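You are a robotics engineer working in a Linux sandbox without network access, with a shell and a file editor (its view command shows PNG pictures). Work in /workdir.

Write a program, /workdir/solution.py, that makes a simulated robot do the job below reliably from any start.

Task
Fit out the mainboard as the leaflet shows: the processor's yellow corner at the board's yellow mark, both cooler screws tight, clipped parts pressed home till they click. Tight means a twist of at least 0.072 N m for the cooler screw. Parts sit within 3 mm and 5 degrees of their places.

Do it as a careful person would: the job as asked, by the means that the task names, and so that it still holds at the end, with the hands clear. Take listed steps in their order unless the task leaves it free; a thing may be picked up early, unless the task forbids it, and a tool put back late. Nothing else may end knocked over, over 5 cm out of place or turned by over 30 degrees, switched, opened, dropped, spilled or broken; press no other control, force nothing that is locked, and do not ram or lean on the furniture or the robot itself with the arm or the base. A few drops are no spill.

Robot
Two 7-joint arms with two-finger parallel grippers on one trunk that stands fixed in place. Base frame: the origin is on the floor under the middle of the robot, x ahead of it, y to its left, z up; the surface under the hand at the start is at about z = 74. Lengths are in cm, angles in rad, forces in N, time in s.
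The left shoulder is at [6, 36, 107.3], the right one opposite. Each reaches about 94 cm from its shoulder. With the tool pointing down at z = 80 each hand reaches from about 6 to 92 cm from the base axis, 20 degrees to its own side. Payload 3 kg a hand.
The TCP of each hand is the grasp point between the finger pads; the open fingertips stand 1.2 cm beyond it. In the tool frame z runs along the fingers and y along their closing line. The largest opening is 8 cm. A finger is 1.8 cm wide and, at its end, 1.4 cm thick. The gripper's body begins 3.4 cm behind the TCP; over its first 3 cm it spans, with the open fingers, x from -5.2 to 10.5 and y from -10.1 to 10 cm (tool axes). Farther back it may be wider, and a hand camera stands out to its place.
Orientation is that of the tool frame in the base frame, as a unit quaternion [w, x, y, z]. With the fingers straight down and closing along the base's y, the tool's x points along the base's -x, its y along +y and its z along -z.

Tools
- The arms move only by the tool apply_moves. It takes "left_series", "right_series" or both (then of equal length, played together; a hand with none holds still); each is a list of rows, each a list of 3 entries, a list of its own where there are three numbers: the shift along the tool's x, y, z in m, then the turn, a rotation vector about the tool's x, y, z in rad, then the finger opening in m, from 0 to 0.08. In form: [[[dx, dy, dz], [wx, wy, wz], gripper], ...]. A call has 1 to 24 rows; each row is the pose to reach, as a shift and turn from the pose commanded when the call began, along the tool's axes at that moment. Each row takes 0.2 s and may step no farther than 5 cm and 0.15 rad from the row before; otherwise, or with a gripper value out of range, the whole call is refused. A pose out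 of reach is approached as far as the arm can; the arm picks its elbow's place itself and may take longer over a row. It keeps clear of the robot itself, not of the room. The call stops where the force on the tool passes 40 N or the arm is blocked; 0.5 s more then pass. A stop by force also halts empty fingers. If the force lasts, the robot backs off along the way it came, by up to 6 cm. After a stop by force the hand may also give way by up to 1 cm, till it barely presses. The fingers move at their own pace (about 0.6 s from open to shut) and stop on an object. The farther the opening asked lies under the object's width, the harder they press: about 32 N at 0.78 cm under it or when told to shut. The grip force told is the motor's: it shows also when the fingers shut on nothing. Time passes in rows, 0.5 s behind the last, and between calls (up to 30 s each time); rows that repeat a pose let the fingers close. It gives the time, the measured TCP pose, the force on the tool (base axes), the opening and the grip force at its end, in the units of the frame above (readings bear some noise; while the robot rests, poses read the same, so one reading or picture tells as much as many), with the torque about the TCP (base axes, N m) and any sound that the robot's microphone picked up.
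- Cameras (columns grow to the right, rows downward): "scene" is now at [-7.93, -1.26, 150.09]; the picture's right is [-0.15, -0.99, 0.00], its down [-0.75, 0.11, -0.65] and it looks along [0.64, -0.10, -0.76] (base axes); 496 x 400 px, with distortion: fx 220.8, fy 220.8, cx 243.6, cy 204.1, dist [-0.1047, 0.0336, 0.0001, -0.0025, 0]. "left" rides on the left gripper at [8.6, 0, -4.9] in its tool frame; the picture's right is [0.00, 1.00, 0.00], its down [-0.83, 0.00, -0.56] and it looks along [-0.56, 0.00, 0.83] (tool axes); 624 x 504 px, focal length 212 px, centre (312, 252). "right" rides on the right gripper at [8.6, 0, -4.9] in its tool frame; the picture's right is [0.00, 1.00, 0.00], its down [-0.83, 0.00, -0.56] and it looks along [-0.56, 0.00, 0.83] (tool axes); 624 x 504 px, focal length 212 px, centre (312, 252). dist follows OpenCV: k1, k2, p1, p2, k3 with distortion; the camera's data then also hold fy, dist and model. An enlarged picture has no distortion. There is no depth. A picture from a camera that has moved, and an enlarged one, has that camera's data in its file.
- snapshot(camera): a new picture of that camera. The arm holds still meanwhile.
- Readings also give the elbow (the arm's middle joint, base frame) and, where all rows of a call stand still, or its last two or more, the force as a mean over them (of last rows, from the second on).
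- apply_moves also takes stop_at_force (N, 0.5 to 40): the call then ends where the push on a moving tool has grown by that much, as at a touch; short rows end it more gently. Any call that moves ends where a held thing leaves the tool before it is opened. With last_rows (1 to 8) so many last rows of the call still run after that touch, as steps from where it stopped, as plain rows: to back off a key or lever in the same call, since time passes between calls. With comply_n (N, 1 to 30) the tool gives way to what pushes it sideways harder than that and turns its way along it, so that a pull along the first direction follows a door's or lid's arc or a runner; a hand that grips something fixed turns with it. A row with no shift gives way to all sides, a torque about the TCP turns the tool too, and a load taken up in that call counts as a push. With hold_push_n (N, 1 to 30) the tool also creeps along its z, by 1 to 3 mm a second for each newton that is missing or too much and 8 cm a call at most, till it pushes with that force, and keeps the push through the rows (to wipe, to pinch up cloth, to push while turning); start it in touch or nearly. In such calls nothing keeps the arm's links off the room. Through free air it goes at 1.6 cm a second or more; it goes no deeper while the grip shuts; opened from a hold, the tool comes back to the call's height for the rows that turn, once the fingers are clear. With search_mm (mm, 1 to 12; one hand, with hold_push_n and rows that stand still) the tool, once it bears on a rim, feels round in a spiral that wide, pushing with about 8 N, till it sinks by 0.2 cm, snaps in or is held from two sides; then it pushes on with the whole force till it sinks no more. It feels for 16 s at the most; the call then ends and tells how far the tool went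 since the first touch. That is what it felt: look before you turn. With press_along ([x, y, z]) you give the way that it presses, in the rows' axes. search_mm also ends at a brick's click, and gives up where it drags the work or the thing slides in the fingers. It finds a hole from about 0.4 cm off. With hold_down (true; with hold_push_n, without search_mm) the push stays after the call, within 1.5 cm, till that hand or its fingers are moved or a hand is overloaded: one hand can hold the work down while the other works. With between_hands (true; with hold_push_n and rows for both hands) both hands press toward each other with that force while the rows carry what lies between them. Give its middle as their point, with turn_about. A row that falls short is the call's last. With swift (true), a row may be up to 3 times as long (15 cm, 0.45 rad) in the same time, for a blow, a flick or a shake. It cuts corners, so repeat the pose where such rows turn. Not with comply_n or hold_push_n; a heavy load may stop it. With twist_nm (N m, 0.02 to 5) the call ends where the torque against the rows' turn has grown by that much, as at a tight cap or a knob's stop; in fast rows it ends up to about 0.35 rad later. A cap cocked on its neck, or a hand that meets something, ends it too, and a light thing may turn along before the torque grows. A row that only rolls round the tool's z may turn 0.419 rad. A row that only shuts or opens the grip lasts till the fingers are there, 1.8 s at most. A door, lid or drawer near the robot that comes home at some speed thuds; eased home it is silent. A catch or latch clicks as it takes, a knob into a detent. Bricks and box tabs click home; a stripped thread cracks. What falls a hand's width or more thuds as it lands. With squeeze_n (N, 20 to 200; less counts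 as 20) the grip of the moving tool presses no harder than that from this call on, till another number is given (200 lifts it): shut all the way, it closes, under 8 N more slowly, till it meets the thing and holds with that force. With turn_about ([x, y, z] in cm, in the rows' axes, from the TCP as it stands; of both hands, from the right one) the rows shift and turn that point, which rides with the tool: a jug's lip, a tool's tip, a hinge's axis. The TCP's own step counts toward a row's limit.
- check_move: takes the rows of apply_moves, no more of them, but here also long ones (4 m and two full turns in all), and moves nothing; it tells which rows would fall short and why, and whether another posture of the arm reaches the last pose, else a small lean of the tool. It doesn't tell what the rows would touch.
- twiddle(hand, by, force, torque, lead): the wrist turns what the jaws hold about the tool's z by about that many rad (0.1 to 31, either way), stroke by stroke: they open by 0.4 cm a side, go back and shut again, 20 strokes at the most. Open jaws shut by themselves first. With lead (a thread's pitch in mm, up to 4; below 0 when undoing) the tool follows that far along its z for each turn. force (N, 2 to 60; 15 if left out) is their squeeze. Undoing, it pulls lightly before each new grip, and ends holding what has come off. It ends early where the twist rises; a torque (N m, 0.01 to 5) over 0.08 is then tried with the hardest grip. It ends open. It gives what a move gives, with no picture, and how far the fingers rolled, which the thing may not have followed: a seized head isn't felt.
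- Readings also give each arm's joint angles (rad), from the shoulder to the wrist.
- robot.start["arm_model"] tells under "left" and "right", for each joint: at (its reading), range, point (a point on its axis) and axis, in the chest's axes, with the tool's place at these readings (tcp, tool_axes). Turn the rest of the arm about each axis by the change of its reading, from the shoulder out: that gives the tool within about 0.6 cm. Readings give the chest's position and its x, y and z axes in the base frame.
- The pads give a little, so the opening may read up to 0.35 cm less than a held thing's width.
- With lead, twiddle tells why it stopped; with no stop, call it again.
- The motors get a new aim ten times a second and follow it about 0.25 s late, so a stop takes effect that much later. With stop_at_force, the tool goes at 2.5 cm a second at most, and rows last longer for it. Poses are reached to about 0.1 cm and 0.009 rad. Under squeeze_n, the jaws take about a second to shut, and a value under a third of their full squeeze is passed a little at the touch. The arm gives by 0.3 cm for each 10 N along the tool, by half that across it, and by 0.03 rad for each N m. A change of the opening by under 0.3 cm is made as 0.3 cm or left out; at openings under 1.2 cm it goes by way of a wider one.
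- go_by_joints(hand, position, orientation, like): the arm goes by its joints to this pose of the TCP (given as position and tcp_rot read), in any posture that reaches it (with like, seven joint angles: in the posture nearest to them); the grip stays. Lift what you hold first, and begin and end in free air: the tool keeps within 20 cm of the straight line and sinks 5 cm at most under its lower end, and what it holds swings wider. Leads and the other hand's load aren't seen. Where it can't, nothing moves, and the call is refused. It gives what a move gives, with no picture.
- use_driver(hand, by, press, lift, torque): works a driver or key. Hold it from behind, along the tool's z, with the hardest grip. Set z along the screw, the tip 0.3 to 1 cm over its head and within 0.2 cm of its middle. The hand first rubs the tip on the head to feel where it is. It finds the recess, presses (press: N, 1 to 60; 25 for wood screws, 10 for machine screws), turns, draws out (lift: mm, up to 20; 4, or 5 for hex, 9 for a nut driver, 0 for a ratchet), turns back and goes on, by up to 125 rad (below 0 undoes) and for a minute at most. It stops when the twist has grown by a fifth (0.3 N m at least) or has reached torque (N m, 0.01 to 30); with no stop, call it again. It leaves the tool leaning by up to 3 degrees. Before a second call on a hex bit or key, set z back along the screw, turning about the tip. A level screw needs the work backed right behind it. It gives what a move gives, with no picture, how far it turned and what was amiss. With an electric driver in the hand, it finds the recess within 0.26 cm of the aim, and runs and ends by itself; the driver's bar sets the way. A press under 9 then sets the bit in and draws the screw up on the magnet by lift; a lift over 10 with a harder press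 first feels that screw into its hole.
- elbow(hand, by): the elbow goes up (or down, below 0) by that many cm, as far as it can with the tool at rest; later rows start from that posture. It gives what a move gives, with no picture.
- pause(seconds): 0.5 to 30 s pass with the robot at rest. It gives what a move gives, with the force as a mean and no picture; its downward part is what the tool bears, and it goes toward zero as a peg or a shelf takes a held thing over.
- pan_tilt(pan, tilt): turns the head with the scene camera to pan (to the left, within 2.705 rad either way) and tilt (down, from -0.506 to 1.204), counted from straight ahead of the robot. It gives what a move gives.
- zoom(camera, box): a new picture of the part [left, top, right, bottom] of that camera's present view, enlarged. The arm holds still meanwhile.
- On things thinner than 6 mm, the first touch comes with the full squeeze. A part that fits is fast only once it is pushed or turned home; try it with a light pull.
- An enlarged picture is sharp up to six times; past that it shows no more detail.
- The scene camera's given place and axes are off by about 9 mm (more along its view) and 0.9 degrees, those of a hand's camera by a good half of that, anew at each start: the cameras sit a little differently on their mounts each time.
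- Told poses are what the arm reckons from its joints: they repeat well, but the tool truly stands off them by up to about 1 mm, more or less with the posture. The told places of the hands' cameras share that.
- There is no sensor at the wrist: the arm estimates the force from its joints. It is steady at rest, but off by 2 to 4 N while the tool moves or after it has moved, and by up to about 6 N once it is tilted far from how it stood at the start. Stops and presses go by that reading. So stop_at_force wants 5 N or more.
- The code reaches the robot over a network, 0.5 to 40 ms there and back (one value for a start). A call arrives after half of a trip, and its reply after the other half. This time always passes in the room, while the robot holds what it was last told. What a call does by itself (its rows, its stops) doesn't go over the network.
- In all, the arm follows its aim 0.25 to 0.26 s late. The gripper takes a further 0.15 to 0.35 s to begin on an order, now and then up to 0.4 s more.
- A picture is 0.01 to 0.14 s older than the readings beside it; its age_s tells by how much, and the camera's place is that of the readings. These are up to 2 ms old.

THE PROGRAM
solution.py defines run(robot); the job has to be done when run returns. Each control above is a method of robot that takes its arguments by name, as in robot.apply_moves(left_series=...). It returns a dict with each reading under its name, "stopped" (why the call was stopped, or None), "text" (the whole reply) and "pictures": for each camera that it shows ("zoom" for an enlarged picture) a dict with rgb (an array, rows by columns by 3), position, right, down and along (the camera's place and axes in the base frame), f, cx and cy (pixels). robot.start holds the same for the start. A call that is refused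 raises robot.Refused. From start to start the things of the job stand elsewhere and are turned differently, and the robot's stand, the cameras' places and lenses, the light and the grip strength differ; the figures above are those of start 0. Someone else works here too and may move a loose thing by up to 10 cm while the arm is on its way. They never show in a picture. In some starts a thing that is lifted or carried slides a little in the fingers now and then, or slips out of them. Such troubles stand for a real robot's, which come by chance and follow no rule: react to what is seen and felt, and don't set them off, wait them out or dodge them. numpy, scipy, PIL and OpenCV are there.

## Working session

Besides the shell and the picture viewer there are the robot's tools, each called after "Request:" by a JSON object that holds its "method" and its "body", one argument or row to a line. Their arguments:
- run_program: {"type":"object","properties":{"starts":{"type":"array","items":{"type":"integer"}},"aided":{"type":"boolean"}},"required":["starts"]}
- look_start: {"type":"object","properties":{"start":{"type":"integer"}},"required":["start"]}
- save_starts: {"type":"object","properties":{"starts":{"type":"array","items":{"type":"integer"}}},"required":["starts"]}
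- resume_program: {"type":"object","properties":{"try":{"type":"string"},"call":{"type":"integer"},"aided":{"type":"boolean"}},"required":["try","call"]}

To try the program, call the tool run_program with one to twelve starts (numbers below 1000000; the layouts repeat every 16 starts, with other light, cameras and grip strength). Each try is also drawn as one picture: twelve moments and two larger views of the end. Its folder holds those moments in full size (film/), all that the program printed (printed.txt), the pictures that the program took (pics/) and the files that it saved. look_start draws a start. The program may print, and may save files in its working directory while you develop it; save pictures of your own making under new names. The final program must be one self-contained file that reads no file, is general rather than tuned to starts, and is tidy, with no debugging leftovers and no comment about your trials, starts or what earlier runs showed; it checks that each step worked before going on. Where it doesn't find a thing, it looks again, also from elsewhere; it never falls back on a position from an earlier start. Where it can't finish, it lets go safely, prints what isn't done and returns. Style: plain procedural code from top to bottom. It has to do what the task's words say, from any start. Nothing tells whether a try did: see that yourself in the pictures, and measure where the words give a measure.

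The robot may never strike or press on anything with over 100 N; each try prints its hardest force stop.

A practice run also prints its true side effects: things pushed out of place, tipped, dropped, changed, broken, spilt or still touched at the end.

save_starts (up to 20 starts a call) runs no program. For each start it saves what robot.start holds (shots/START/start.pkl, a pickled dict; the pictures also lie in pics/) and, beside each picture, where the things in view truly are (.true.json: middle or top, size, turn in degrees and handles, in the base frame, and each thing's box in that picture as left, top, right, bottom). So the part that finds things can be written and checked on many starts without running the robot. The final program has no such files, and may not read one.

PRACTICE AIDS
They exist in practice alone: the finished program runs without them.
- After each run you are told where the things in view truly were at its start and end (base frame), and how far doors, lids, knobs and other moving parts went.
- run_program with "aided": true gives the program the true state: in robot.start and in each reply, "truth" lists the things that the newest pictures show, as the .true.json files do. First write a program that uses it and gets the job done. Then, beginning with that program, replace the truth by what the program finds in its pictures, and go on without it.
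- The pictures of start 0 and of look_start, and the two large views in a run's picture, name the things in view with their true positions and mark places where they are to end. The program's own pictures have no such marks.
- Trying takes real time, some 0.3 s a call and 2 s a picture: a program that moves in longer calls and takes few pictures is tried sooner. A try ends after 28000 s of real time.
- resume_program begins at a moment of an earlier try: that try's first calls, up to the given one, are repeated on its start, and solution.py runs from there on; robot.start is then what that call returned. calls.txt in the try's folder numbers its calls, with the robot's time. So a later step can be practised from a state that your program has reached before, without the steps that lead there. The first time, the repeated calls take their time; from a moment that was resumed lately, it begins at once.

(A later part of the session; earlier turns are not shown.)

```bash
cd /workdir; cat src/c_move.py src/g_plan.py
```

```text
# ---------------------------------------------------------------- moving

def call(name, **arguments):
    try:
        reply = getattr(S.robot, name)(**arguments)
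    except S.robot.Refused as refusal:
        S.aim = {hand: tool(hand) for hand in HANDS}
        raise NoWay(f"{name} was refused: {refusal}") from refusal
    S.calls += 1  #dbg
    if "left_position" in reply:
        S.reading, S.resting = reply, name == "pause"
    S.sounds += " ".join(line for line in reply["text"].splitlines() if line.startswith("heard"))
    if "heard" in reply["text"] or reply["stopped"]:  #dbg
        print("   ", name, brief(reply, arguments))  #dbg
    return reply


def rest():
    """Lets the arms come to rest."""
    if not S.resting:
        call("pause", seconds=0.5)


def tool(hand):
    w, x, y, z = S.reading[hand + "_tcp_rot"]
    pose = shift(*S.reading[hand + "_position"])
    pose[:3, :3] = Rotation.from_quat([x, y, z, w]).as_matrix()
    return pose


def joints(hand):
    return np.array(S.reading[hand + "_joint angles"], float)


def width(hand):
    return S.reading[hand + "_grip_width"]


def rows(hand, poses):
    """The rows for these poses. Tiny turns are left out, as every turn ends with an error of its own."""
    steps = inverse(S.aim[hand]) @ np.array(poses)
    turns = rotation_vector(steps)
    turns *= np.linalg.norm(turns, axis=1).max() > 0.004
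    S.aim[hand] = S.aim[hand] @ nudge(np.append(steps[-1, :3, 3], turns[-1]))
    return [[(step[:3, 3] / 100).tolist(), vector.tolist(), S.opening[hand] / 100]
            for step, vector in zip(steps, turns)]


def review_aim(hand, trust):
    """Draws the reckoning of the commanded pose toward the measured one."""
    distance, angle = apart(S.aim[hand], tool(hand))
    shares = np.repeat([1 if distance > 0.15 else 1 - trust, 1 if angle > 0.9 else 0.25], 3)
    S.aim[hand] = S.aim[hand] @ nudge(shares * six_of(inverse(S.aim[hand]) @ tool(hand)))


def line(start, goal, step=4.0, angle=7.5):
    """The poses on the straight way from start to goal, without the first."""
    distance, degrees = apart(start, goal)
    count = max(1, int(np.ceil(max(distance / step, degrees / angle))))
    vector = rotation_vector(inverse(start) @ goal)
    way = goal[:3, 3] - start[:3, 3]
    return [shift(*way * k / count) @ start @ spin(vector * k / count) for k in range(1, count + 1)]


def follow(hand, poses, **options):
    """Moves through the poses and gives the last reply; ends early at a stop."""
    for first in range(0, len(poses), 24):
        reply = call("apply_moves", **{hand + "_series": rows(hand, poses[first:first + 24])}, **options)
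        short = apart(tool(hand), S.aim[hand])[0] > 1.5
        review_aim(hand, 0 if reply["stopped"] or "hold_push_n" in options else 0.65)
        if reply["stopped"] or short:
            break
    check_holds()
    return reply


def check_holds():
    """Raises Trouble if a hand has lost what it held; that is then to be looked for under the fingers."""
    for hand in [hand for hand in HANDS if S.held[hand]]:
        if "left the tool" in (S.reading["stopped"] or "") or S.reading[hand + "_gripper_force"] < 8:
            call("pause", seconds=1.0)
        if width(hand) < 0.08:
            (name, grip), S.held[hand] = S.held[hand], None
            S.lost[name] = tool(hand) @ grip
            S.things.pop(name, None)
            move(hand, tool(hand) @ shift(z=-4), 1, stop_at_force=10)
            raise Trouble(f"the {name} has slipped out of the fingers")


def move(hand, goal, step=4.0, **options):
    return follow(hand, line(S.aim[hand], goal, step), **options)


def stay(hand, count=1, **options):
    return follow(hand, [S.aim[hand]] * count, **options)


def sweep(start, goal, extra, step=4.0, angle=7.0):
    """The poses on a straight way on which yaw and lean change evenly, with extra degrees of yaw."""
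    yaws = np.array([yaw_of(start), yaw_of(goal)])
    leans = [rotation_vector(pose @ inverse(turn("z", yaw) @ DOWN)) for pose, yaw in zip((start, goal), yaws)]
    change = (yaws[1] - yaws[0] + 180) % 360 - 180 + extra
    way = goal[:3, 3] - start[:3, 3]
    turning = abs(change) + np.degrees(np.linalg.norm(leans[1] - leans[0]))
    count = max(1, int(np.ceil(max(np.linalg.norm(way) / step, turning / angle))))
    return [shift(*(start[:3, 3] + k * way)) @ spin(leans[0] + k * (leans[1] - leans[0]))
            @ turn("z", yaws[0] + k * change) @ DOWN for k in np.arange(1, count + 1) / count]


def lifted(hand, pose, height, upright):
    """The pose at this height, drawn in toward the shoulder if it is far out; if upright, with less lean."""
    way = pose[:3, 3] - 20 * pose[:3, 2] - shoulder(hand)
    back = min(max(np.hypot(*way[:2]) - 70, 0), 0.7 * (height - pose[2, 3]))
    lean = rotation_vector(pose @ inverse(turn("z", yaw_of(pose)) @ DOWN))
    lean *= upright * min((height - pose[2, 3]) / 10, 1)
    return shift(*-back * unit(way[:2]), height - pose[2, 3]) @ pose @ spin(-lean @ pose[:3, :3])


def ways_between(hand, start, goal):
    """Ways that rise from the start, cross over and sink to the goal, the plainest first; then the straight ones."""
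    base = max(start[2, 3], goal[2, 3])
    leaning = max(start[2, 2], goal[2, 2]) > -0.94
    for detour in (False, True):
        for height in [base + rise for rise in (0, 3, 7, 12, 19, 28) if base + rise < 116]:
            for upright in (False, True)[:1 + leaning]:
                first, last = lifted(hand, start, height, upright), lifted(hand, goal, height, upright)
                via = [shift(55, 22 * side_of(hand), max(height, 92)) @ DOWN] if detour else []
                for extra in (0, 360, -360):
                    way = sweep(start, first, 0, 3) if height > start[2, 3] else []
                    for a, b in zip([first] + via, via + [last]):
                        way += sweep(a, b, extra if b is last else 0)
                    way += sweep(last, goal, 0, 2.5) if height > goal[2, 3] else []
                    if len(way) < 120:
                        yield way
    for extra in (0, 360, -360):
        yield sweep(start, goal, extra)


def route(hand, start, goal, others):
    """The lowest way to the goal that the arm can go and that keeps clear; None if there is none."""
    own = carried(hand)
    ends = gaps([start, goal], own, others)
    for way in ways_between(hand, start, goal):
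        fine = np.array([p for a, b in zip([start] + way, way) for p in line(a, b, 1.5, 4)])
        leeway = [end + 0.3 * np.linalg.norm(fine[:, :2, 3] - pose[:2, 3], axis=1) - 0.15
                  for end, pose in zip(ends, (start, goal))]
        if (gaps(fine, own, others) < np.minimum(np.min(leeway, 0), 1.5)).any():
            continue
        angles, room = postures(hand, [start] + way)
        angles[0, 6] = joints(hand)[6] if abs(angles[0, 6] - joints(hand)[6]) > 3 else angles[0, 6]
        if (room[2:] > -0.02).all() and np.abs(np.diff(angles[:, 6])).max() < 2.5 \
                and (arm_gaps(hand, angles) > 0).all():
            return way
    return None


def all_but(hand):
    """The boxes of all that this hand could run into."""
    other = other_hand(hand)
    return joined(obstacles(), placed(carried(other), tool(other)))


def unwind(hand):
    """Brings the arm back to its elbow-up posture, with the tool where it is."""
    (best,), (room,) = postures(hand, [tool(hand)])
    now, aim = joints(hand), S.aim[hand]
    best[6] += 2 * np.pi * np.round((now[6] - best[6]) / (2 * np.pi))
    if np.abs(best - now).max() < 0.45 or room < -0.1:
        return
    way = forward(hand, np.linspace(now, best, 15))[0]
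    if min(best[1], now[1]) > 0.3:
        call("elbow", hand=hand, by=30)
    elif gaps(way, carried(hand), all_but(hand)).min() > 1.5:
        x, y, z, w = Rotation.from_matrix(aim[:3, :3]).as_quat()
        try:
            call("go_by_joints", hand=hand, position=aim[:3, 3].tolist(), orientation=[w, x, y, z], like=best.tolist())
        except NoWay:
            return
    print("unwind", hand, now.round(2), best.round(2), joints(hand).round(2), six(inverse(aim) @ tool(hand)))  #dbg
    review_aim(hand, 0)


def travel(hand, goal, alone=True):
    """Takes the hand to the goal round all that is in the way; alone, the other hand is parked first."""
    if alone:
        park(other_hand(hand))
    for _ in range(3):
        way = route(hand, S.aim[hand], goal, all_but(hand))
        if way is None:
            raise NoWay(f"the {hand} hand has no clear way")
        for piece in np.array_split(way, -(-len(way) // 14)):
            unwind(hand)
            if "force" in (follow(hand, piece)["stopped"] or ""):
                S.doubt = True
                raise Trouble(f"the {hand} hand has met something")
            if apart(tool(hand), piece[-1])[0] > 1.5:
                break
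        distance, angle = apart(tool(hand), goal)
        if distance < 0.5 and angle < 1.5:
            return
        print("TRAVEL short", distance, angle, S.reading["stopped"], joints(hand))  #dbg
    raise NoWay(f"the {hand} hand does not get there")


def settle(hand, goal, tolerance=0.05):
    """Moves to a goal nearby and corrects what is left; the height matters less."""
    for _ in range(4):
        miss = (tool(hand) - goal)[:3, 3] * [1, 1, 0.6]
        if np.linalg.norm(miss) < tolerance and apart(tool(hand), goal)[1] < 9 * tolerance:
            break
        if move(hand, goal, 2.0)["stopped"]:
            break
        rest()


def set_fingers(hand, opening, **options):
    S.opening[hand] = float(np.clip(opening, 0, 8))
    return stay(hand, **options)


def park(hand):
    goal = shift(48, 52 * side_of(hand), 106) @ DOWN
    if apart(tool(hand), goal)[0] > 3:
        travel(hand, goal, alone=False)

# ---------------------------------------------------------------- planning

def from_above(cost, yaw, span, x, y, tips, top):
    """Grasps (cost, pose, width) with the fingertips at the height tips, upright and leaning."""
    result = []
    for lean in np.radians([0, -12, 12, -24, 24, -36, 36, -48, 48]):
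        depth = top - tips
        corner = (1.2 * np.sin(lean) - 0.9 * np.cos(lean) * np.sign(lean)) * max(1 - depth / 1.8, 0)
        corner *= min(1, 0.9 * abs(np.tan(lean)) / depth)  # a shallow grasp is made with the pad's lower corner
        pose = shift(-corner, 0, tips + 1.2 * np.cos(lean) + 0.9 * abs(np.sin(lean))) @ spin([0, -lean, 0]) @ DOWN
        result.append((cost + 8 * lean ** 2 + abs(lean), flat(x, y, 0, yaw) @ pose, span))
    return result


def seen_from(frame, grasps):
    return [(cost, frame @ pose, span) for cost, pose, span in grasps]


def holds_from(grasps, rolls=(0,), play=0.8):
    """The grasps, either way round, with the tool's pose and the fingers' width both shut and open.

    The open fingers may come rolled about the thing's x by some degrees; shutting them turns it square.
    """
    table = [(cost + abs(roll) / 9, pose @ turn("z", flip), span, span + play + abs(roll) / 18,
              shift(*pose[:3, 3]) @ turn("x", roll) @ shift(*-pose[:3, 3]) @ pose @ turn("z", flip), roll == 0)
             for cost, pose, span in grasps for flip in (0, 180) for roll in rolls if span * abs(roll) < 75]
    return SimpleNamespace(**dict(zip(("cost", "grasp", "span", "opening", "reach", "square"),
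                                      map(np.array, zip(*table)))))


def hold_of(holds, k):
    return SimpleNamespace(**{key: values[k] for key, values in vars(holds).items()})


def part(seat, ways, entry, home, grasps, clips=True, **options):
    """A part: its seat on the board, in how many ways it fits there, how far above the seat it may first
    meet something, under which height it has found its way in, and how it can be held."""
    return SimpleNamespace(seats=np.array([flat(*seat, 360 * k / ways) for k in range(ways)]), entry=entry,
                           home=home, clips=clips, holds=holds_from(grasps, **options))


SCREW_LYING = inverse(POSTURES["screw"][0]) @ shift(z=TABLE)
SCREW_GRASPS = (
    [(abs(lean) / 15 + 0.3 * abs(x), shift(z=1.17) @ turn("y", lean) @ shift(x, 0, 0.95) @ DOWN, 0.9)
     for lean in (0, -10, 10, -20, 20) for x in (0, -0.45, 0.45) if x * lean <= 0]
    + [(0, SCREW_LYING @ shift(-0.22, 0, 1.28) @ DOWN, 0.45)]
    + seen_from(SCREW_LYING, from_above(1, 0, 0.9, 1.13, 0, 0.08, 0.8)))
VIDEO_GRASPS = (
    [grasp for x in (0.3, -1.3) for grasp in from_above(abs(x), 0, 2.1, x, -0.975, 4.1, 6.33)]
    + [grasp for x, bottom in ((7.4, 0.54), (-3.1, 0)) for grasp in seen_from(
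        turn("x", -90), from_above(0, 0, 6.33 - bottom, x, -(6.33 + bottom) / 2, -1.1, 0.9))]
    + seen_from(turn("x", 90), from_above(0, 0, 5.28, 7.4, 3.46, 0.4, 1.93)))
MEMORY_GRASPS = [grasp for y in (0, -2.5, 2.5) for grasp in from_above(abs(y), 90, 0.62, 0, y, 1.9, 3.45)]
NETWORK_GRASPS = [grasp for x in (0.3, -1.3, 1.8) for grasp in from_above(abs(x - 0.3), 0, 0.76, x, -0.3, 3.2, 5)]
PARTS = {  # in the leaflet's order
    "processor": part((-1.4, 4, 0.3), 1, 0.3, 0.13, from_above(0, 0, 3.15, 0, 0, 0.2, 0.44)
                      + from_above(0.3, 90, 3.15, 0, 0, 0.2, 0.44), clips=False, play=0.4),
    "frame": part((-1.4, 4, 0), 4, 0.75, 0.18, from_above(0, 0, 5.78, 0, 0, 0.2, 0.7)
                  + from_above(0, 90, 5.78, 0, 0, 0.2, 0.7), clips=False),
    "low sink": part((-1.4, 8.8, 0.14), 2, 0.75, 0.4, from_above(0, 0, 1.6, 0, 0, 0.75, 1.5)
                     + from_above(3, 90, 4.8, 0, 0, 0.8, 1.5)),
    "tall sink": part((-8.6, 4.4, 0.14), 2, 0.75, 0.4, from_above(0, 0, 4.6, 0, 0, 1.0, 2.2)
                      + from_above(1, 90, 2.2, 0, 0, 0.7, 2.2)),
    "drive sink": part((-3.6, -1.4, 0.14), 2, 0.75, 0.4, from_above(0, 0, 2.2, 0, 0, 0.64, 1)
                       + from_above(3, 90, 6, 0, 0, 0.45, 1)),
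    "chipset sink": part((8, -6.8, 0.14), 2, 0.75, 0.4, from_above(0, 0, 3.6, 0, 0, 0.25, 1.2)
                         + from_above(0.5, 0, 3.6, 0, 0, 0.66, 1.2) + from_above(3, 90, 2.6, 0, 0, 0.45, 1.2)),
    "cooler": part((-1.4, 4, 0.74), 2, 0.95, 0.25, from_above(0, 0, 5.8, 0, 0, 1.3, 3)
                   + from_above(2, 90, 5.8, 0, 0, 1.4, 3), clips=False),
    "screw 1": part((3.3, 4, 0.82), 48, 0.55, 0.25, SCREW_GRASPS, clips=False),
    "screw 2": part((-6.1, 4, 0.82), 48, 0.55, 0.25, SCREW_GRASPS, clips=False),
    "fan": part((-1.4, 4, 3.74), 4, 0.6, 0.35, from_above(0, 0, 6, 0, 0, 0.25, 1.5)
                + from_above(0, 90, 6, 0, 0, 0.25, 1.5)),
    "memory 1": part((6.6, 2.8, 0.19), 1, 0.6, 0.37, MEMORY_GRASPS),
    "memory 2": part((9, 2.8, 0.19), 1, 0.6, 0.37, MEMORY_GRASPS),
    "network card": part((-6.35, -8.8, 0.15), 1, 0.6, 0.37, NETWORK_GRASPS),
    "video card": part((-3.2, -4.4, 0.15), 1, 0.8, 0.55, VIDEO_GRASPS, rolls=(0, -11, 11, -20, 20, -28, 28)),
}
DRIVER_HOLDS = holds_from(from_above(0, 90, 4.2, 0, 0, 18.2, 21.7) + from_above(1, 0, 4.2, 0, 0, 18.2, 21.7), play=1.6)


def pinched(points, pose, spare):
    """The range in the tool's y of the points that lie between the pads, taken as larger by spare."""
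    x, y, z = apply(inverse(pose), points).T
    y = y[(np.abs(x) < 0.9 + spare) & (np.abs(z - 0.3) < 0.9 + spare)]
    return np.array([y.min(), y.max()]) if len(y) else np.zeros(2)


def makeshift_holds(name):
    """Holds for a thing that has fallen anyhow: from above, closing along one of its own axes."""
    model, vertical, grasps = model_of(name), S.things[name][2, :3], []
    for across in np.eye(3)[np.abs(vertical) < 0.55]:
        frame, up = np.eye(4), unit(vertical - across * (vertical @ across))
        frame[:3, :3] = np.column_stack([np.cross(across, up), across, up])
        frame[:3, 3] = model.middle
        points = apply(inverse(frame), np.vstack([model.face, model.edge]))
        steps = int(points[:, 0].max() / 1.1)
        for x in 1.1 * np.arange(-steps, steps + 1):
            top = points[np.abs(points[:, 0] - x) < 0.9, 2].max(initial=-np.inf)
            for tips in {max(points[:, 2].min() + 0.1, top - depth) for depth in (0.5, 1, 1.7)}:
                for cost, pose, _ in from_above(abs(x) / 3, 0, 0, x, 0, tips, top) if top > tips + 0.2 else []:
                    inner, outer = pinched(points, pose, -0.1), pinched(points, pose, 0.1)
                    if 0.3 < np.ptp(inner) < 7.1 and np.ptp(outer) - np.ptp(inner) < 0.1:
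                        grasps.append((cost + 0.6 / (top - tips), frame @ pose @ shift(y=inner.mean()), np.ptp(inner)))
    if not grasps:
        raise Trouble(f"the {name} offers no hold")
    return holds_from(grasps)


def hand_gaps(poses, openings, others, floor=TABLE):
    """The least gap to the others of the hand at each pose with each opening, and on its way in."""
    least = np.zeros(len(poses))
    for opening in np.unique(openings):
        these = openings == opening
        least[these] = np.minimum(*(gaps(poses[these] @ shift(z=-back), hand_boxes(opening), others, floor)
                                    for back in (0, 1.5)))
    return least


def strain(hand, poses, openings, others, rise=3.5, slack=0.0):
    """How awkward each pose is for the hand, which also has to rise from it; infinite where it cannot.

    With slack, the hand may seem to overlap the others by that much.
    """
    costs = np.full(len(poses), np.inf)
    gap = hand_gaps(poses, openings, others) + slack
    fine = np.flatnonzero(gap > 0.03)
    if len(fine):
        angles, room = postures(hand, poses[fine])
        room = np.minimum(room, postures(hand, raised(poses[fine], rise))[1])
        gap = np.minimum.reduce([gap[fine], arm_gaps(hand, angles) + 0.5,
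                                 hand_gaps(raised(poses[fine], 1.5), openings[fine], others) + slack])
        costs[fine] = np.where(np.minimum(room, gap) > 0.03, 0.12 / room.clip(0.03) + 0.1 / gap.clip(0.03), np.inf)
    return costs


def easiest(hand, places, grasps, openings, others, rise=3.5):
    """For each grasp, the least strain with the thing at one of the places, and that place."""
    poses = (np.asarray(places)[:, None] @ grasps).reshape(-1, 4, 4)
    table = strain(hand, poses, np.tile(openings, len(places)), others, rise).reshape(len(places), -1)
    return table.min(0), np.asarray(places)[table.argmin(0)]


def hold_costs(name, holds):
    """The costs of the holds; infinite where the gripper's body would touch the thing."""
    poses, halves = hand_boxes(8)
    clear = gaps(holds.grasp, (poses[6:], halves[6:]), model_of(name).boxes, -np.inf) > 0.15
    return np.where(clear, holds.cost, np.inf)


def seat_costs(name, hand, holds):
    """The strain of seating the part with this hand in each of the holds."""
    return easiest(hand, S.things["board"] @ PARTS[name].seats, holds.grasp, holds.span + 0.4, obstacles(name))[0]


def meetings(name, giver, given, taken):
    """Low poses of the part in free air where the one hand can hold it so and the other take it so."""
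    down, across = unit(given[:3, 2] + taken[:3, 2]), unit(taken[:3, 2] - given[:3, 2]) * side_of(giver)
    level = np.eye(4)
    level[:3, :3] = np.cross(down, across), across, -down
    level = level @ shift(*-(given[:3, 3] + taken[:3, 3]) / 2)
    poses = np.array([flat(x, y, z, yaw) @ turn("y", lean) @ level for x in (42, 52, 62) for y in (-24, -12, 0, 12, 24)
                      for z in (79, 83, 88, 94) for yaw in (0, -30, 30) for lean in (0, -20)])
    others = obstacles(name)
    costs = np.where(gaps(poses, model_of(name).boxes, others) > 2, (poses @ given)[:, 2, 3] / 10, np.inf)
    costs += 1.0 * (np.abs(apply(inverse(S.things["board"]), (poses @ given)[:, :3, 3])[:, :2]) < 15).all(1)
    for hand, grasp in ((giver, given), (other_hand(giver), taken)):
        fine = np.flatnonzero(np.isfinite(costs) & (gaps(poses @ grasp, hand_boxes(8), others) > 1.5))
        if not len(fine):
            return []
        angles, room = postures(hand, poses[fine] @ grasp)
        room = np.minimum(room, postures(hand, poses[fine] @ grasp @ shift(z=-8))[1])
        more = np.full(len(poses), np.inf)
        more[fine] = np.where((room > 0.2) & (arm_gaps(hand, angles) > 1), 0.5 / room.clip(0.2), np.inf)
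        costs += more
    return poses[np.argsort(costs)[:min(6, np.isfinite(costs).sum())]]


def taking_costs(name, taker):
    """The costs of the part's holds for a hand that is to take it over and seat it."""
    holds = PARTS[name].holds
    return np.where(holds.square, hold_costs(name, holds) + seat_costs(name, taker, holds), np.inf)


def handovers(name, giver, given, span, costs, slack=0.0):
    """The ways in which the other hand can take the part over, as its hold and the part's pose."""
    holds = PARTS[name].holds
    gap = hand_gaps(holds.grasp, holds.opening, placed(hand_boxes(span + 0.5), given), -np.inf) + slack
    askew = np.abs(holds.grasp[:, :3, 2] @ given[:3, 2]) < 0.95
    costs = np.where((gap > 0.05) & askew, costs + 0.1 / gap.clip(0.05), np.inf)
    for k in np.argsort(costs)[:min(4, np.isfinite(costs).sum())]:
        for pose in meetings(name, giver, given, holds.grasp[k]):
            yield hold_of(holds, k), pose


def free_spots(name, lying=None):
    """Poses at which the thing could lie on the bare table, as usual or in the given postures."""
    model = model_of(name)
    places = [shift(x, y) for x in np.arange(S.table_edge + model.radius + 3, 70, 3) for y in range(-48, 49, 3)]
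    room = (shift(z=TABLE + 2)[None], np.array([[model.radius + 2.5] * 2 + [1]]))
    places = [place for place, gap in zip(places, gaps(places, room, obstacles(name))) if gap > 0]
    places.sort(key=lambda place: max(np.linalg.norm(place[:3, 3] + [0, 0, 107] - shoulder(hand)) for hand in HANDS))
    chosen = []
    for place in places:
        if len(chosen) < 4 and all(np.linalg.norm(place - other) > 7 for other in chosen):
            chosen.append(place)
    return [place @ turn("z", yaw) @ shift(*-apply(pose, model.middle)[:2]) @ pose for place in chosen
            for yaw in range(0, 360, 45) for pose in lying or ON_TABLE.get(name.rstrip(" 12"), [shift(z=TABLE)])]


def picks_of(name, holds, rise=3.5):
    """The ways to take the thing up, the easiest first; those that have been tried before cost more."""
    pose, picks = S.things[name], []
    standing = name in SCREWS and abs(pose[2, 2]) > 0.9
    alike = [pose @ turn("z", yaw) for yaw in (range(0, 360, 30) if standing else [0])]
    for hand in HANDS:
        costs, poses = easiest(hand, alike, holds.reach, holds.opening, obstacles(name), rise)
        costs += hold_costs(name, holds)
        picks += [SimpleNamespace(cost=costs[k] + 0.7 * S.tried.count((name, hand, k)), hand=hand, number=k,
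                                  pose=poses[k], hold=hold_of(holds, k)) for k in np.flatnonzero(np.isfinite(costs))]
    return sorted(picks, key=lambda plan: plan.cost)


def cheapest(picks, more):
    """The best pick, given what each hold costs each hand later on, and its cost; None if there is none."""
    costs = [plan.cost + more[plan.hand][plan.number] for plan in picks] + [np.inf]
    return picks[np.argmin(costs)] if min(costs) < np.inf else None, min(costs)


def pick_to_pass(name, picks):
    """The easiest pick after which the other hand can take the part over and seat it."""
    costs = {hand: taking_costs(name, other_hand(hand)) for hand in HANDS}
    for plan in picks[:400]:
        for _ in handovers(name, plan.hand, plan.hold.grasp, plan.hold.span, costs[plan.hand]):
            return plan
    return None


def pick_to_lay(name, picks):
    """The easiest pick after which the part can be laid on the table the right way up."""
    spots = free_spots(name)
    for plan in [plan for plan in picks if spots and (spots[0] @ plan.hold.grasp)[2, 2] < -0.5][:24]:
        if easiest(plan.hand, spots, plan.hold.grasp[None], [plan.hold.span + 0.6], obstacles(name))[0][0] < np.inf:
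            return plan
    return None


def plan_pick(name, laid):
    """How to pick the part up, and whether it is only to be laid down again in a handier way.

    That is done where there is no other way, or, unless it has been done before, only an awkward one.
    """
    for makeshift in (False, True):
        holds = makeshift_holds(name) if makeshift else PARTS[name].holds
        picks = picks_of(name, holds)
        direct, cost = cheapest(picks, {hand: seat_costs(name, hand, holds) for hand in HANDS})
        print("plan", name, makeshift, len(picks), round(float(cost), 1))  #dbg
        aside = pick_to_lay(name, picks) if cost > 6 else None
        if laid or name in CARDS + SCREWS or not aside:
            plan = direct or pick_to_pass(name, picks)
            if plan:
                return plan, False
        if aside:
            return aside, True
    raise Trouble(f"no hand can take the {name}")


def plan_driver():
    """How to pick the driver up so that it reaches both screws and its stand."""
    for makeshift in (False, True):
        holds = makeshift_holds("driver") if makeshift else DRIVER_HOLDS
        stops = [S.things["board"] @ PARTS[name].seats[::4] @ shift(z=1) for name in SCREWS] + [driver_places(range(0, 360, 30))]
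        more = {hand: sum(easiest(hand, places, holds.grasp, holds.span, obstacles("driver"))[0]
                          for places in stops) for hand in HANDS}
        plan, cost = cheapest(picks_of("driver", holds, 8), more)
        print("plan driver", makeshift, cost)  #dbg
        if plan:
            return plan
    raise Trouble("no hand can bring the driver to the screws")


def driver_places(yaws):
    """The driver's pose in its stand, turned by each of these angles."""
    return np.array([S.things["stand"] @ S.in_stand @ turn("z", yaw) for yaw in yaws])
```

```bash
cd /workdir; cat src/h_hold.py src/i_fit.py
```

```text
# ---------------------------------------------------------------- holding

IN_PADS = np.array([1, 0, 1, 0, 1, 0])  # how a thing can slide between the fingers, in the tool's axes


def held_pose(hand):
    return tool(hand) @ S.held[hand][1]


def goal_for(hand, pose):
    """The tool's pose that puts the held thing at this pose."""
    return pose @ inverse(S.held[hand][1])


def held_fit(name, view, before):
    """Fits a held thing to a picture: where it was, where it may have sagged to, else wherever it fits."""
    pivot, spread = view.tool @ shift(z=0.6), np.array([0.1, 0.1, 0.1, 0.02, 0.03, 0.02])
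    best = refine(name, [view], before, before, spread, pivot)
    sag = unit(-view.tool[2, :3] * IN_PADS[:3])
    reach = 0.2 * model_of(name).radius + 0.2
    near = [shift(*depth * sag) for depth in (0.13, 0.26, 0.4)]
    far = [nudge(slide) for slide in S.random.uniform(-1, 1, (120, 6)) * [0.6 * reach, 0, reach, 0, 0.12, 0]]
    for good, slides, gain, looser in ((0.93, near, 0.04, 1), (0.66, far, 0.17, 2)):
        if best[1] < good:
            starts = pivot @ np.array(slides) @ inverse(pivot) @ before
            fits = [refine(name, [view], start, start, spread * looser, pivot, reach=0.15 * looser) for start in starts]
            best = max([best] + [found for found in fits if found[1] > best[1] + gain], key=lambda found: found[1])
    return best


def in_hand(hand):
    """Measures how the held thing sits in the fingers."""
    name, grip = S.held[hand]
    model = model_of(name)
    view = photograph(hand, apply(held_pose(hand), model.middle), 1.1 * model.radius + 0.3)
    check_holds()
    pose, match = held_fit(name, view, view.tool @ grip)
    keep("held", view, pose=pose, name=name)  #dbg
    print("in hand", name, six(inverse(view.tool) @ pose @ inverse(grip)), round(match, 2), width(hand))  #dbg
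    if match > 0.7 * clear_match(name):
        S.held[hand] = name, inverse(view.tool) @ pose


def stand_off(name, grasp):
    """How far the hand has to back off from this grasp for its fingertips to be clear of the thing."""
    backs = np.arange(1, 9, 0.25)
    clear = gaps([grasp @ shift(z=-back) for back in backs], hand_boxes(0), model_of(name).boxes, -np.inf) > 0.6
    return backs[clear.argmax()] if clear.any() else backs[-1]


def reach_in(hand, goal, back, force):
    """Moves the open fingers round a thing from back cm away; draws back if they meet something."""
    settle(hand, goal @ shift(z=0.3 - back), 0.07)
    for _ in range(2):
        if not move(hand, goal, 0.4, stop_at_force=force)["stopped"]:
            break
    print("reach in", six(inverse(goal) @ tool(hand)))  #dbg
    if apart(tool(hand), goal)[0] > 0.25:
        move(hand, goal @ shift(z=-back), 1)
        raise Trouble("the fingers met something")
    settle(hand, goal, 0.06)


def grip_shut(hand, name, pose, hold, askew=0.0):
    """Shuts the fingers on a thing; tells whether they hold it. Caught askew, it may seem that much wider."""
    set_fingers(hand, 0)
    if S.reading[hand + "_gripper_force"] < 10:
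        stay(hand, 4)
    print("shut", width(hand), hold.span, brief(S.reading, {hand + "_series": 0}))  #dbg
    if not max(hold.span - 0.4, 0.15) < width(hand) < hold.span + 0.16 + askew:
        set_fingers(hand, hold.opening)
        return False
    S.held[hand] = name, nudge(IN_PADS * six_of(inverse(tool(hand)) @ pose @ hold.reach)) @ inverse(hold.grasp)
    return True


def pick(name, plan, rise=3.5):
    """Takes a thing up."""
    hand, hold, model = plan.hand, plan.hold, model_of(name)
    S.tried.append((name, hand, plan.number))
    print("pick", name, hand, six(hold.reach @ DOWN), float(hold.opening))  #dbg
    pose, back = plan.pose, stand_off(name, hold.reach)
    set_fingers(hand, hold.opening)
    travel(hand, pose @ hold.reach @ shift(z=-back))
    view = photograph(hand, middle_of(name), 1.2 * model.radius + 0.3)
    if in_sight(name, view, pose):
        freedom = LEVEL * [1, 1, 1, 1, 1, name not in SCREWS or abs(pose[2, 2]) < 0.9]
        pose, match = fit(name, [view], pose, min(0.15, 0.1 * model.radius), freedom)
        keep(name, view, pose=pose)  #dbg
        print("hover", name, six(inverse(plan.pose) @ pose), round(match, 2), back)  #dbg
        if match < 0.75 * clear_match(name) or apart(pose @ hold.reach, plan.pose @ hold.reach)[0] > 0.6:
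            raise Trouble(f"the {name} is no longer where it was")
    S.things[name] = S.origin = pose
    goal = pose @ hold.reach
    reach_in(hand, goal, back, 8)
    if not grip_shut(hand, name, pose, hold, 0 if hold.square else 0.35):
        move(hand, goal @ shift(z=-back), 1)
        raise Trouble(f"the fingers did not get hold of the {name}")
    if move(hand, raised(tool(hand), rise), 0.7)["stopped"]:
        raise Trouble(f"the {name} does not come free")


def release(hand, others):
    """Opens the fingers as far as the others leave room, and draws them back."""
    name, grip = S.held[hand]
    S.things[name], S.held[hand] = held_pose(hand), None
    openings = width(hand) + np.array([1.6, 1.2, 0.9, 0.65, 0.45])
    room = hand_gaps(np.tile(tool(hand), (5, 1, 1)), openings, others, -np.inf)
    set_fingers(hand, openings[np.argmax(room > min(0.25, room[-1] - 0.02))])
    move(hand, tool(hand) @ shift(z=-stand_off(name, inverse(grip))), 0.7)


def strain_at(hand, places, wider, slack):
    """The strain of having the held thing at each of the places, with room to open the fingers wider."""
    poses = goal_for(hand, np.reshape(places, (-1, 4, 4)))
    return strain(hand, poses, np.full(len(poses), width(hand) + wider), obstacles(), slack=slack)


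def put_down(hand, places):
    """Sets the held thing down at the handiest of the places."""
    name = S.held[hand][0]
    costs = strain_at(hand, places, 0.6, 0.2)
    if not np.isfinite(costs).any():
        raise NoWay(f"there is no place for the {name}")
    place = places[costs.argmin()]
    print("put down", name, show(place))  #dbg
    travel(hand, goal_for(hand, raised(place, 3)))
    in_hand(hand)
    settle(hand, goal_for(hand, raised(place, 2.6)), 0.08)
    move(hand, goal_for(hand, raised(place, -0.15)), 0.3, stop_at_force=6)
    release(hand, obstacles())
    S.things[name] = place


def meet(giver):
    """Brings the held part and the other hand together. Gives the hold that this hand is to take."""
    (name, grip), taker = S.held[giver], other_hand(giver)
    park(taker)
    for hold, place in handovers(name, giver, inverse(grip), width(giver), taking_costs(name, taker), slack=0.15):
        goal, ready = goal_for(giver, place), place @ hold.grasp @ shift(z=-stand_off(name, hold.grasp) - 4)
        if route(giver, S.aim[giver], goal, all_but(giver)) \
                and route(taker, S.aim[taker], ready, joined(obstacles(), placed(carried(giver), goal))):
            print("handover", show(place), six(hold.grasp @ DOWN), hold.span)  #dbg
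            set_fingers(taker, hold.opening)
            travel(giver, goal)
            travel(taker, ready, alone=False)
            return hold
    raise NoWay(f"the {name} cannot be passed to the other hand")


def seen_by_taker(giver, grasp):
    """The pose of the part in the one hand as the other hand's camera sees it."""
    name, before = S.held[giver][0], held_pose(giver)
    model = model_of(name)
    view = photograph(other_hand(giver), apply(before, model.middle), 1.1 * model.radius + 0.4)
    sight = np.linalg.qr((before[:3, 3] - camera(view)[:3, 3])[:, None], "complete")[0]
    pivot = shift(*(before @ grasp)[:3, 3])
    pivot[:3, :3] = sight * np.linalg.det(sight)
    pose, match = refine(name, [view], before, before, np.array([0.05, 0.2, 0.2, 0.015, 0.015, 0.015]), pivot,
                         placed(hand_boxes(width(giver)), tool(giver)), 0.25)
    keep("taker", view, pose=pose, name=name)  #dbg
    print("taker sees", six(inverse(before @ grasp) @ pose @ grasp), round(match, 2))  #dbg
    return pose if match > 0.7 * clear_match(name) else before


def hand_over(giver):
    """Passes the held part to the other hand, in a hold with which that one can seat it."""
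    name, taker, hold = S.held[giver][0], other_hand(giver), meet(giver)
    back = stand_off(name, hold.grasp) + 0.4
    in_hand(giver)
    move(taker, held_pose(giver) @ hold.grasp @ shift(z=-back), 1.5, stop_at_force=8)
    pose = seen_by_taker(giver, hold.grasp)
    checkpoint("meeting")  #dbg
    reach_in(taker, pose @ hold.grasp, back, 6)
    if not grip_shut(taker, name, pose, hold, 0.1 * hold.span):
        move(taker, pose @ hold.grasp @ shift(z=-back - 4), 1)
        raise Trouble(f"the other hand did not get hold of the {name}")
    release(giver, placed(hand_boxes(width(taker)), tool(taker)))
    move(giver, tool(giver) @ shift(z=-5), 2)
    in_hand(taker)


# ---------------------------------------------------------------- fitting a part

ROUND_ABOUT = np.array([(0, 0), (0, 0), (1, 0), (-1, 0), (0, 1), (0, -1), (1, 1), (-1, -1), (1, -1), (-1, 1)])


def sight_board(hand, point):
    """Measures the board's pose by the dots round a point on it. Tells whether they were seen."""
    board = S.things["board"]
    for target, half in ((0.8 * point * [1, 1, 0], 6), (0 * point, 11)):
        view = photograph(hand, apply(board, target), half)
        match = match_dots(view, board, 0.3) or match_dots(view, board, 1.5)
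        keep("dots", view)  #dbg
        print("dots", match and (six(inverse(board) @ match[0]), len(match[1])))  #dbg
        if match and len(match[1]) >= 10:
            put("board", levelled(match[0]))
            return True
    return False


def best_seat(hand):
    """The handiest way to seat the part as it is held; None if there is none."""
    seats = PARTS[S.held[hand][0]].seats
    costs = strain_at(hand, S.things["board"] @ seats, 0.4, 0.15)
    print("seat costs", costs.min().round(1))  #dbg
    return seats[costs.argmin()] if np.isfinite(costs).any() else None


def over_seat(hand, seat, height):
    return goal_for(hand, raised(S.things["board"] @ seat, height))


def off_seat(hand, seat):
    """The held thing's pose as seen from its seat."""
    return inverse(S.things["board"] @ seat) @ held_pose(hand)


def push_down(hand, force, count, **options):
    way = S.aim[hand][:3, :3].T @ [0, 0, -1]
    return stay(hand, count, hold_push_n=force, press_along=way.tolist(), **options)


def bring_over(hand, seat, height):
    """Brings the held thing above its seat and measures the board from there."""
    for _ in range(2):
        travel(hand, over_seat(hand, seat, height))
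        if sight_board(hand, seat[:3, 3]):
            return
        park(hand)
        locate("board")


def lower(hand, seat, aside):
    """Lowers the held part onto its seat, a little aside, till it touches. Tells whether it has gone in."""
    name, grip = S.held[hand]
    kind, aim = PARTS[name], seat @ shift(*aside)
    in_hand(hand)
    if apart(grip, S.held[hand][1])[1] > 3 and best_seat(hand) is None:
        raise Trouble(f"the {name} has turned in the fingers")
    settle(hand, over_seat(hand, aim, kind.entry + 0.3))
    print("over", six(off_seat(hand, seat)))  #dbg
    for _ in range(2):
        move(hand, over_seat(hand, aim, -0.1), 0.15, stop_at_force=6)
        print("lowered", six(off_seat(hand, seat)))  #dbg
        if off_seat(hand, seat)[2, 3] < kind.home:
            return True
    return False


def back_up(hand, seat):
    """Lifts the held part off its seat and measures the board anew."""
    move(hand, raised(tool(hand), PARTS[S.held[hand][0]].entry + 0.9 - off_seat(hand, seat)[2, 3]), 0.5)
    sight_board(hand, seat[:3, 3])


def lay_in(hand, seat):
    """Lays a loose part into its seat; where it catches, tries again a little aside."""
    name = S.held[hand][0]
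    for aside in 0.09 * ROUND_ABOUT:
        if lower(hand, seat, aside):
            if name not in SCREWS:
                push_down(hand, 8, 4)
            return
        back_up(hand, seat)
    raise Trouble(f"the {name} does not go into its seat")


def press_home(hand):
    """Pushes down ever harder till the clips snap; tells whether they did."""
    for force in (18, 25, 30):
        if "snap" not in S.sounds:
            push_down(hand, force, 6)
            print("push", force, show(tool(hand)), brief(S.reading, {hand + "_series": 0}))  #dbg
    if "snap" not in S.sounds:
        move(hand, raised(S.aim[hand], -0.2), 0.1)
    return "snap" in S.sounds


def clip_in(hand, seat):
    """Presses a part home till it clicks; where it catches, feels round for the way in."""
    S.sounds = ""
    for attempt, aside in enumerate(0.09 * ROUND_ABOUT[:6]):
        entered = lower(hand, seat, aside)
        if attempt and not entered:
            push_down(hand, 14, 4, search_mm=4)
            print("searched", six(off_seat(hand, seat)), brief(S.reading, {hand + "_series": 0}))  #dbg
        if "snap" in S.sounds or (entered or attempt) and press_home(hand):
            return
        back_up(hand, seat)
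    raise Trouble(f"the {S.held[hand][0]} does not click home")


def seat_taken(name, pose):
    """The seat in which a part with this pose sits; None if there is none."""
    for seat in PARTS[name].seats:
        away = inverse(S.things["board"] @ seat) @ pose
        lowest, angle = (-0.7, 10) if name in SCREWS else (-0.25, 3)
        if np.hypot(*away[:2, 3]) < 0.2 and lowest < away[2, 3] < 0.25 and apart(np.eye(4), away)[1] < angle:
            return seat
    return None


def seen_seated(hand, name):
    """Whether a picture shows the part to sit in its seat."""
    model, pose = model_of(name), S.things[name]
    view = photograph(hand, middle_of(name), 1.2 * model.radius + 0.3)
    spread = np.array([0.05, 0.05, 0.2, 0.03, 0.03, 0.01]) * np.repeat([1, 3 / model.radius], 3)
    found, match = refine(name, [view], pose, pose, spread, pose, obstacles(name))
    keep("after", view, pose=found, name=name)  #dbg
    print("after", six(inverse(pose) @ found), round(match, 2))  #dbg
    return match > 0.8 * clear_match(name) and seat_taken(name, found) is not None


def seat_part(hand):
    """Puts the held part into its seat, and notes it as seated once that is heard or seen."""
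    name, seat = S.held[hand][0], best_seat(hand)
    if seat is None:
        raise Trouble(f"the {name} cannot be seated as it is held")
    kind = PARTS[name]
    bring_over(hand, seat, kind.entry + 1.6)
    checkpoint("over " + name)  #dbg
    if kind.clips:
        clip_in(hand, seat)
        S.seats[name] = seat
    else:
        lay_in(hand, seat)
    print("seated", six(off_seat(hand, seat)))  #dbg
    release(hand, obstacles())
    put(name, S.things["board"] @ seat)
    move(hand, raised(tool(hand), 1.5))
    if not kind.clips and seen_seated(hand, name):
        S.seats[name] = seat


def let_go(hand):
    """Sets down what the hand holds: in its stand or on the bare table, else where it was taken, else anyhow."""
    name = S.held[hand][0]
    move(hand, raised(tool(hand), 2), 0.7)
    if name == "driver":
        return return_driver(hand)
    for places in (free_spots(name), [S.origin], free_spots(name, [resting(name, held_pose(hand))])):
        try:
            return put_down(hand, places)
        except NoWay:
            continue
    set_down_here(hand)


def set_down_here(hand):
    """Lowers the held thing till it touches, and lets it go."""
    move(hand, raised(tool(hand), TABLE - tool(hand)[2, 3]), 0.5, stop_at_force=6)
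    release(hand, obstacles())


def recover():
    """Frees the hands after a mishap, and looks round if things may have been pushed."""
    for hand in HANDS:
        if S.held[hand]:
            let_go(hand)
    if S.doubt or "board" not in S.things:
        locate("board")
        renew_stock()


def install(name):
    """Fetches a part and fits it, with new attempts after a mishap."""
    laid = False
    for _ in range(10):
        try:
            recover()
            if name in S.seats:
                return
            locate(name)
            seat = None if PARTS[name].clips else seat_taken(name, S.things[name])
            if seat is not None:
                S.seats[name] = seat
                continue
            plan, aside = plan_pick(name, laid)
            pick(name, plan)
            in_hand(plan.hand)
            if aside:
                put_down(plan.hand, free_spots(name))
                laid = True
            elif best_seat(plan.hand) is None:
                checkpoint("picked " + name)  #dbg
                hand_over(plan.hand)
                seat_part(other_hand(plan.hand))
            else:
                seat_part(plan.hand)
        except Trouble as trouble:
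            print("Trying again:", trouble)
            trouble_seen(trouble)  #dbg
    if name not in S.seats:
        raise Trouble(f"the {name} could not be fitted")
```

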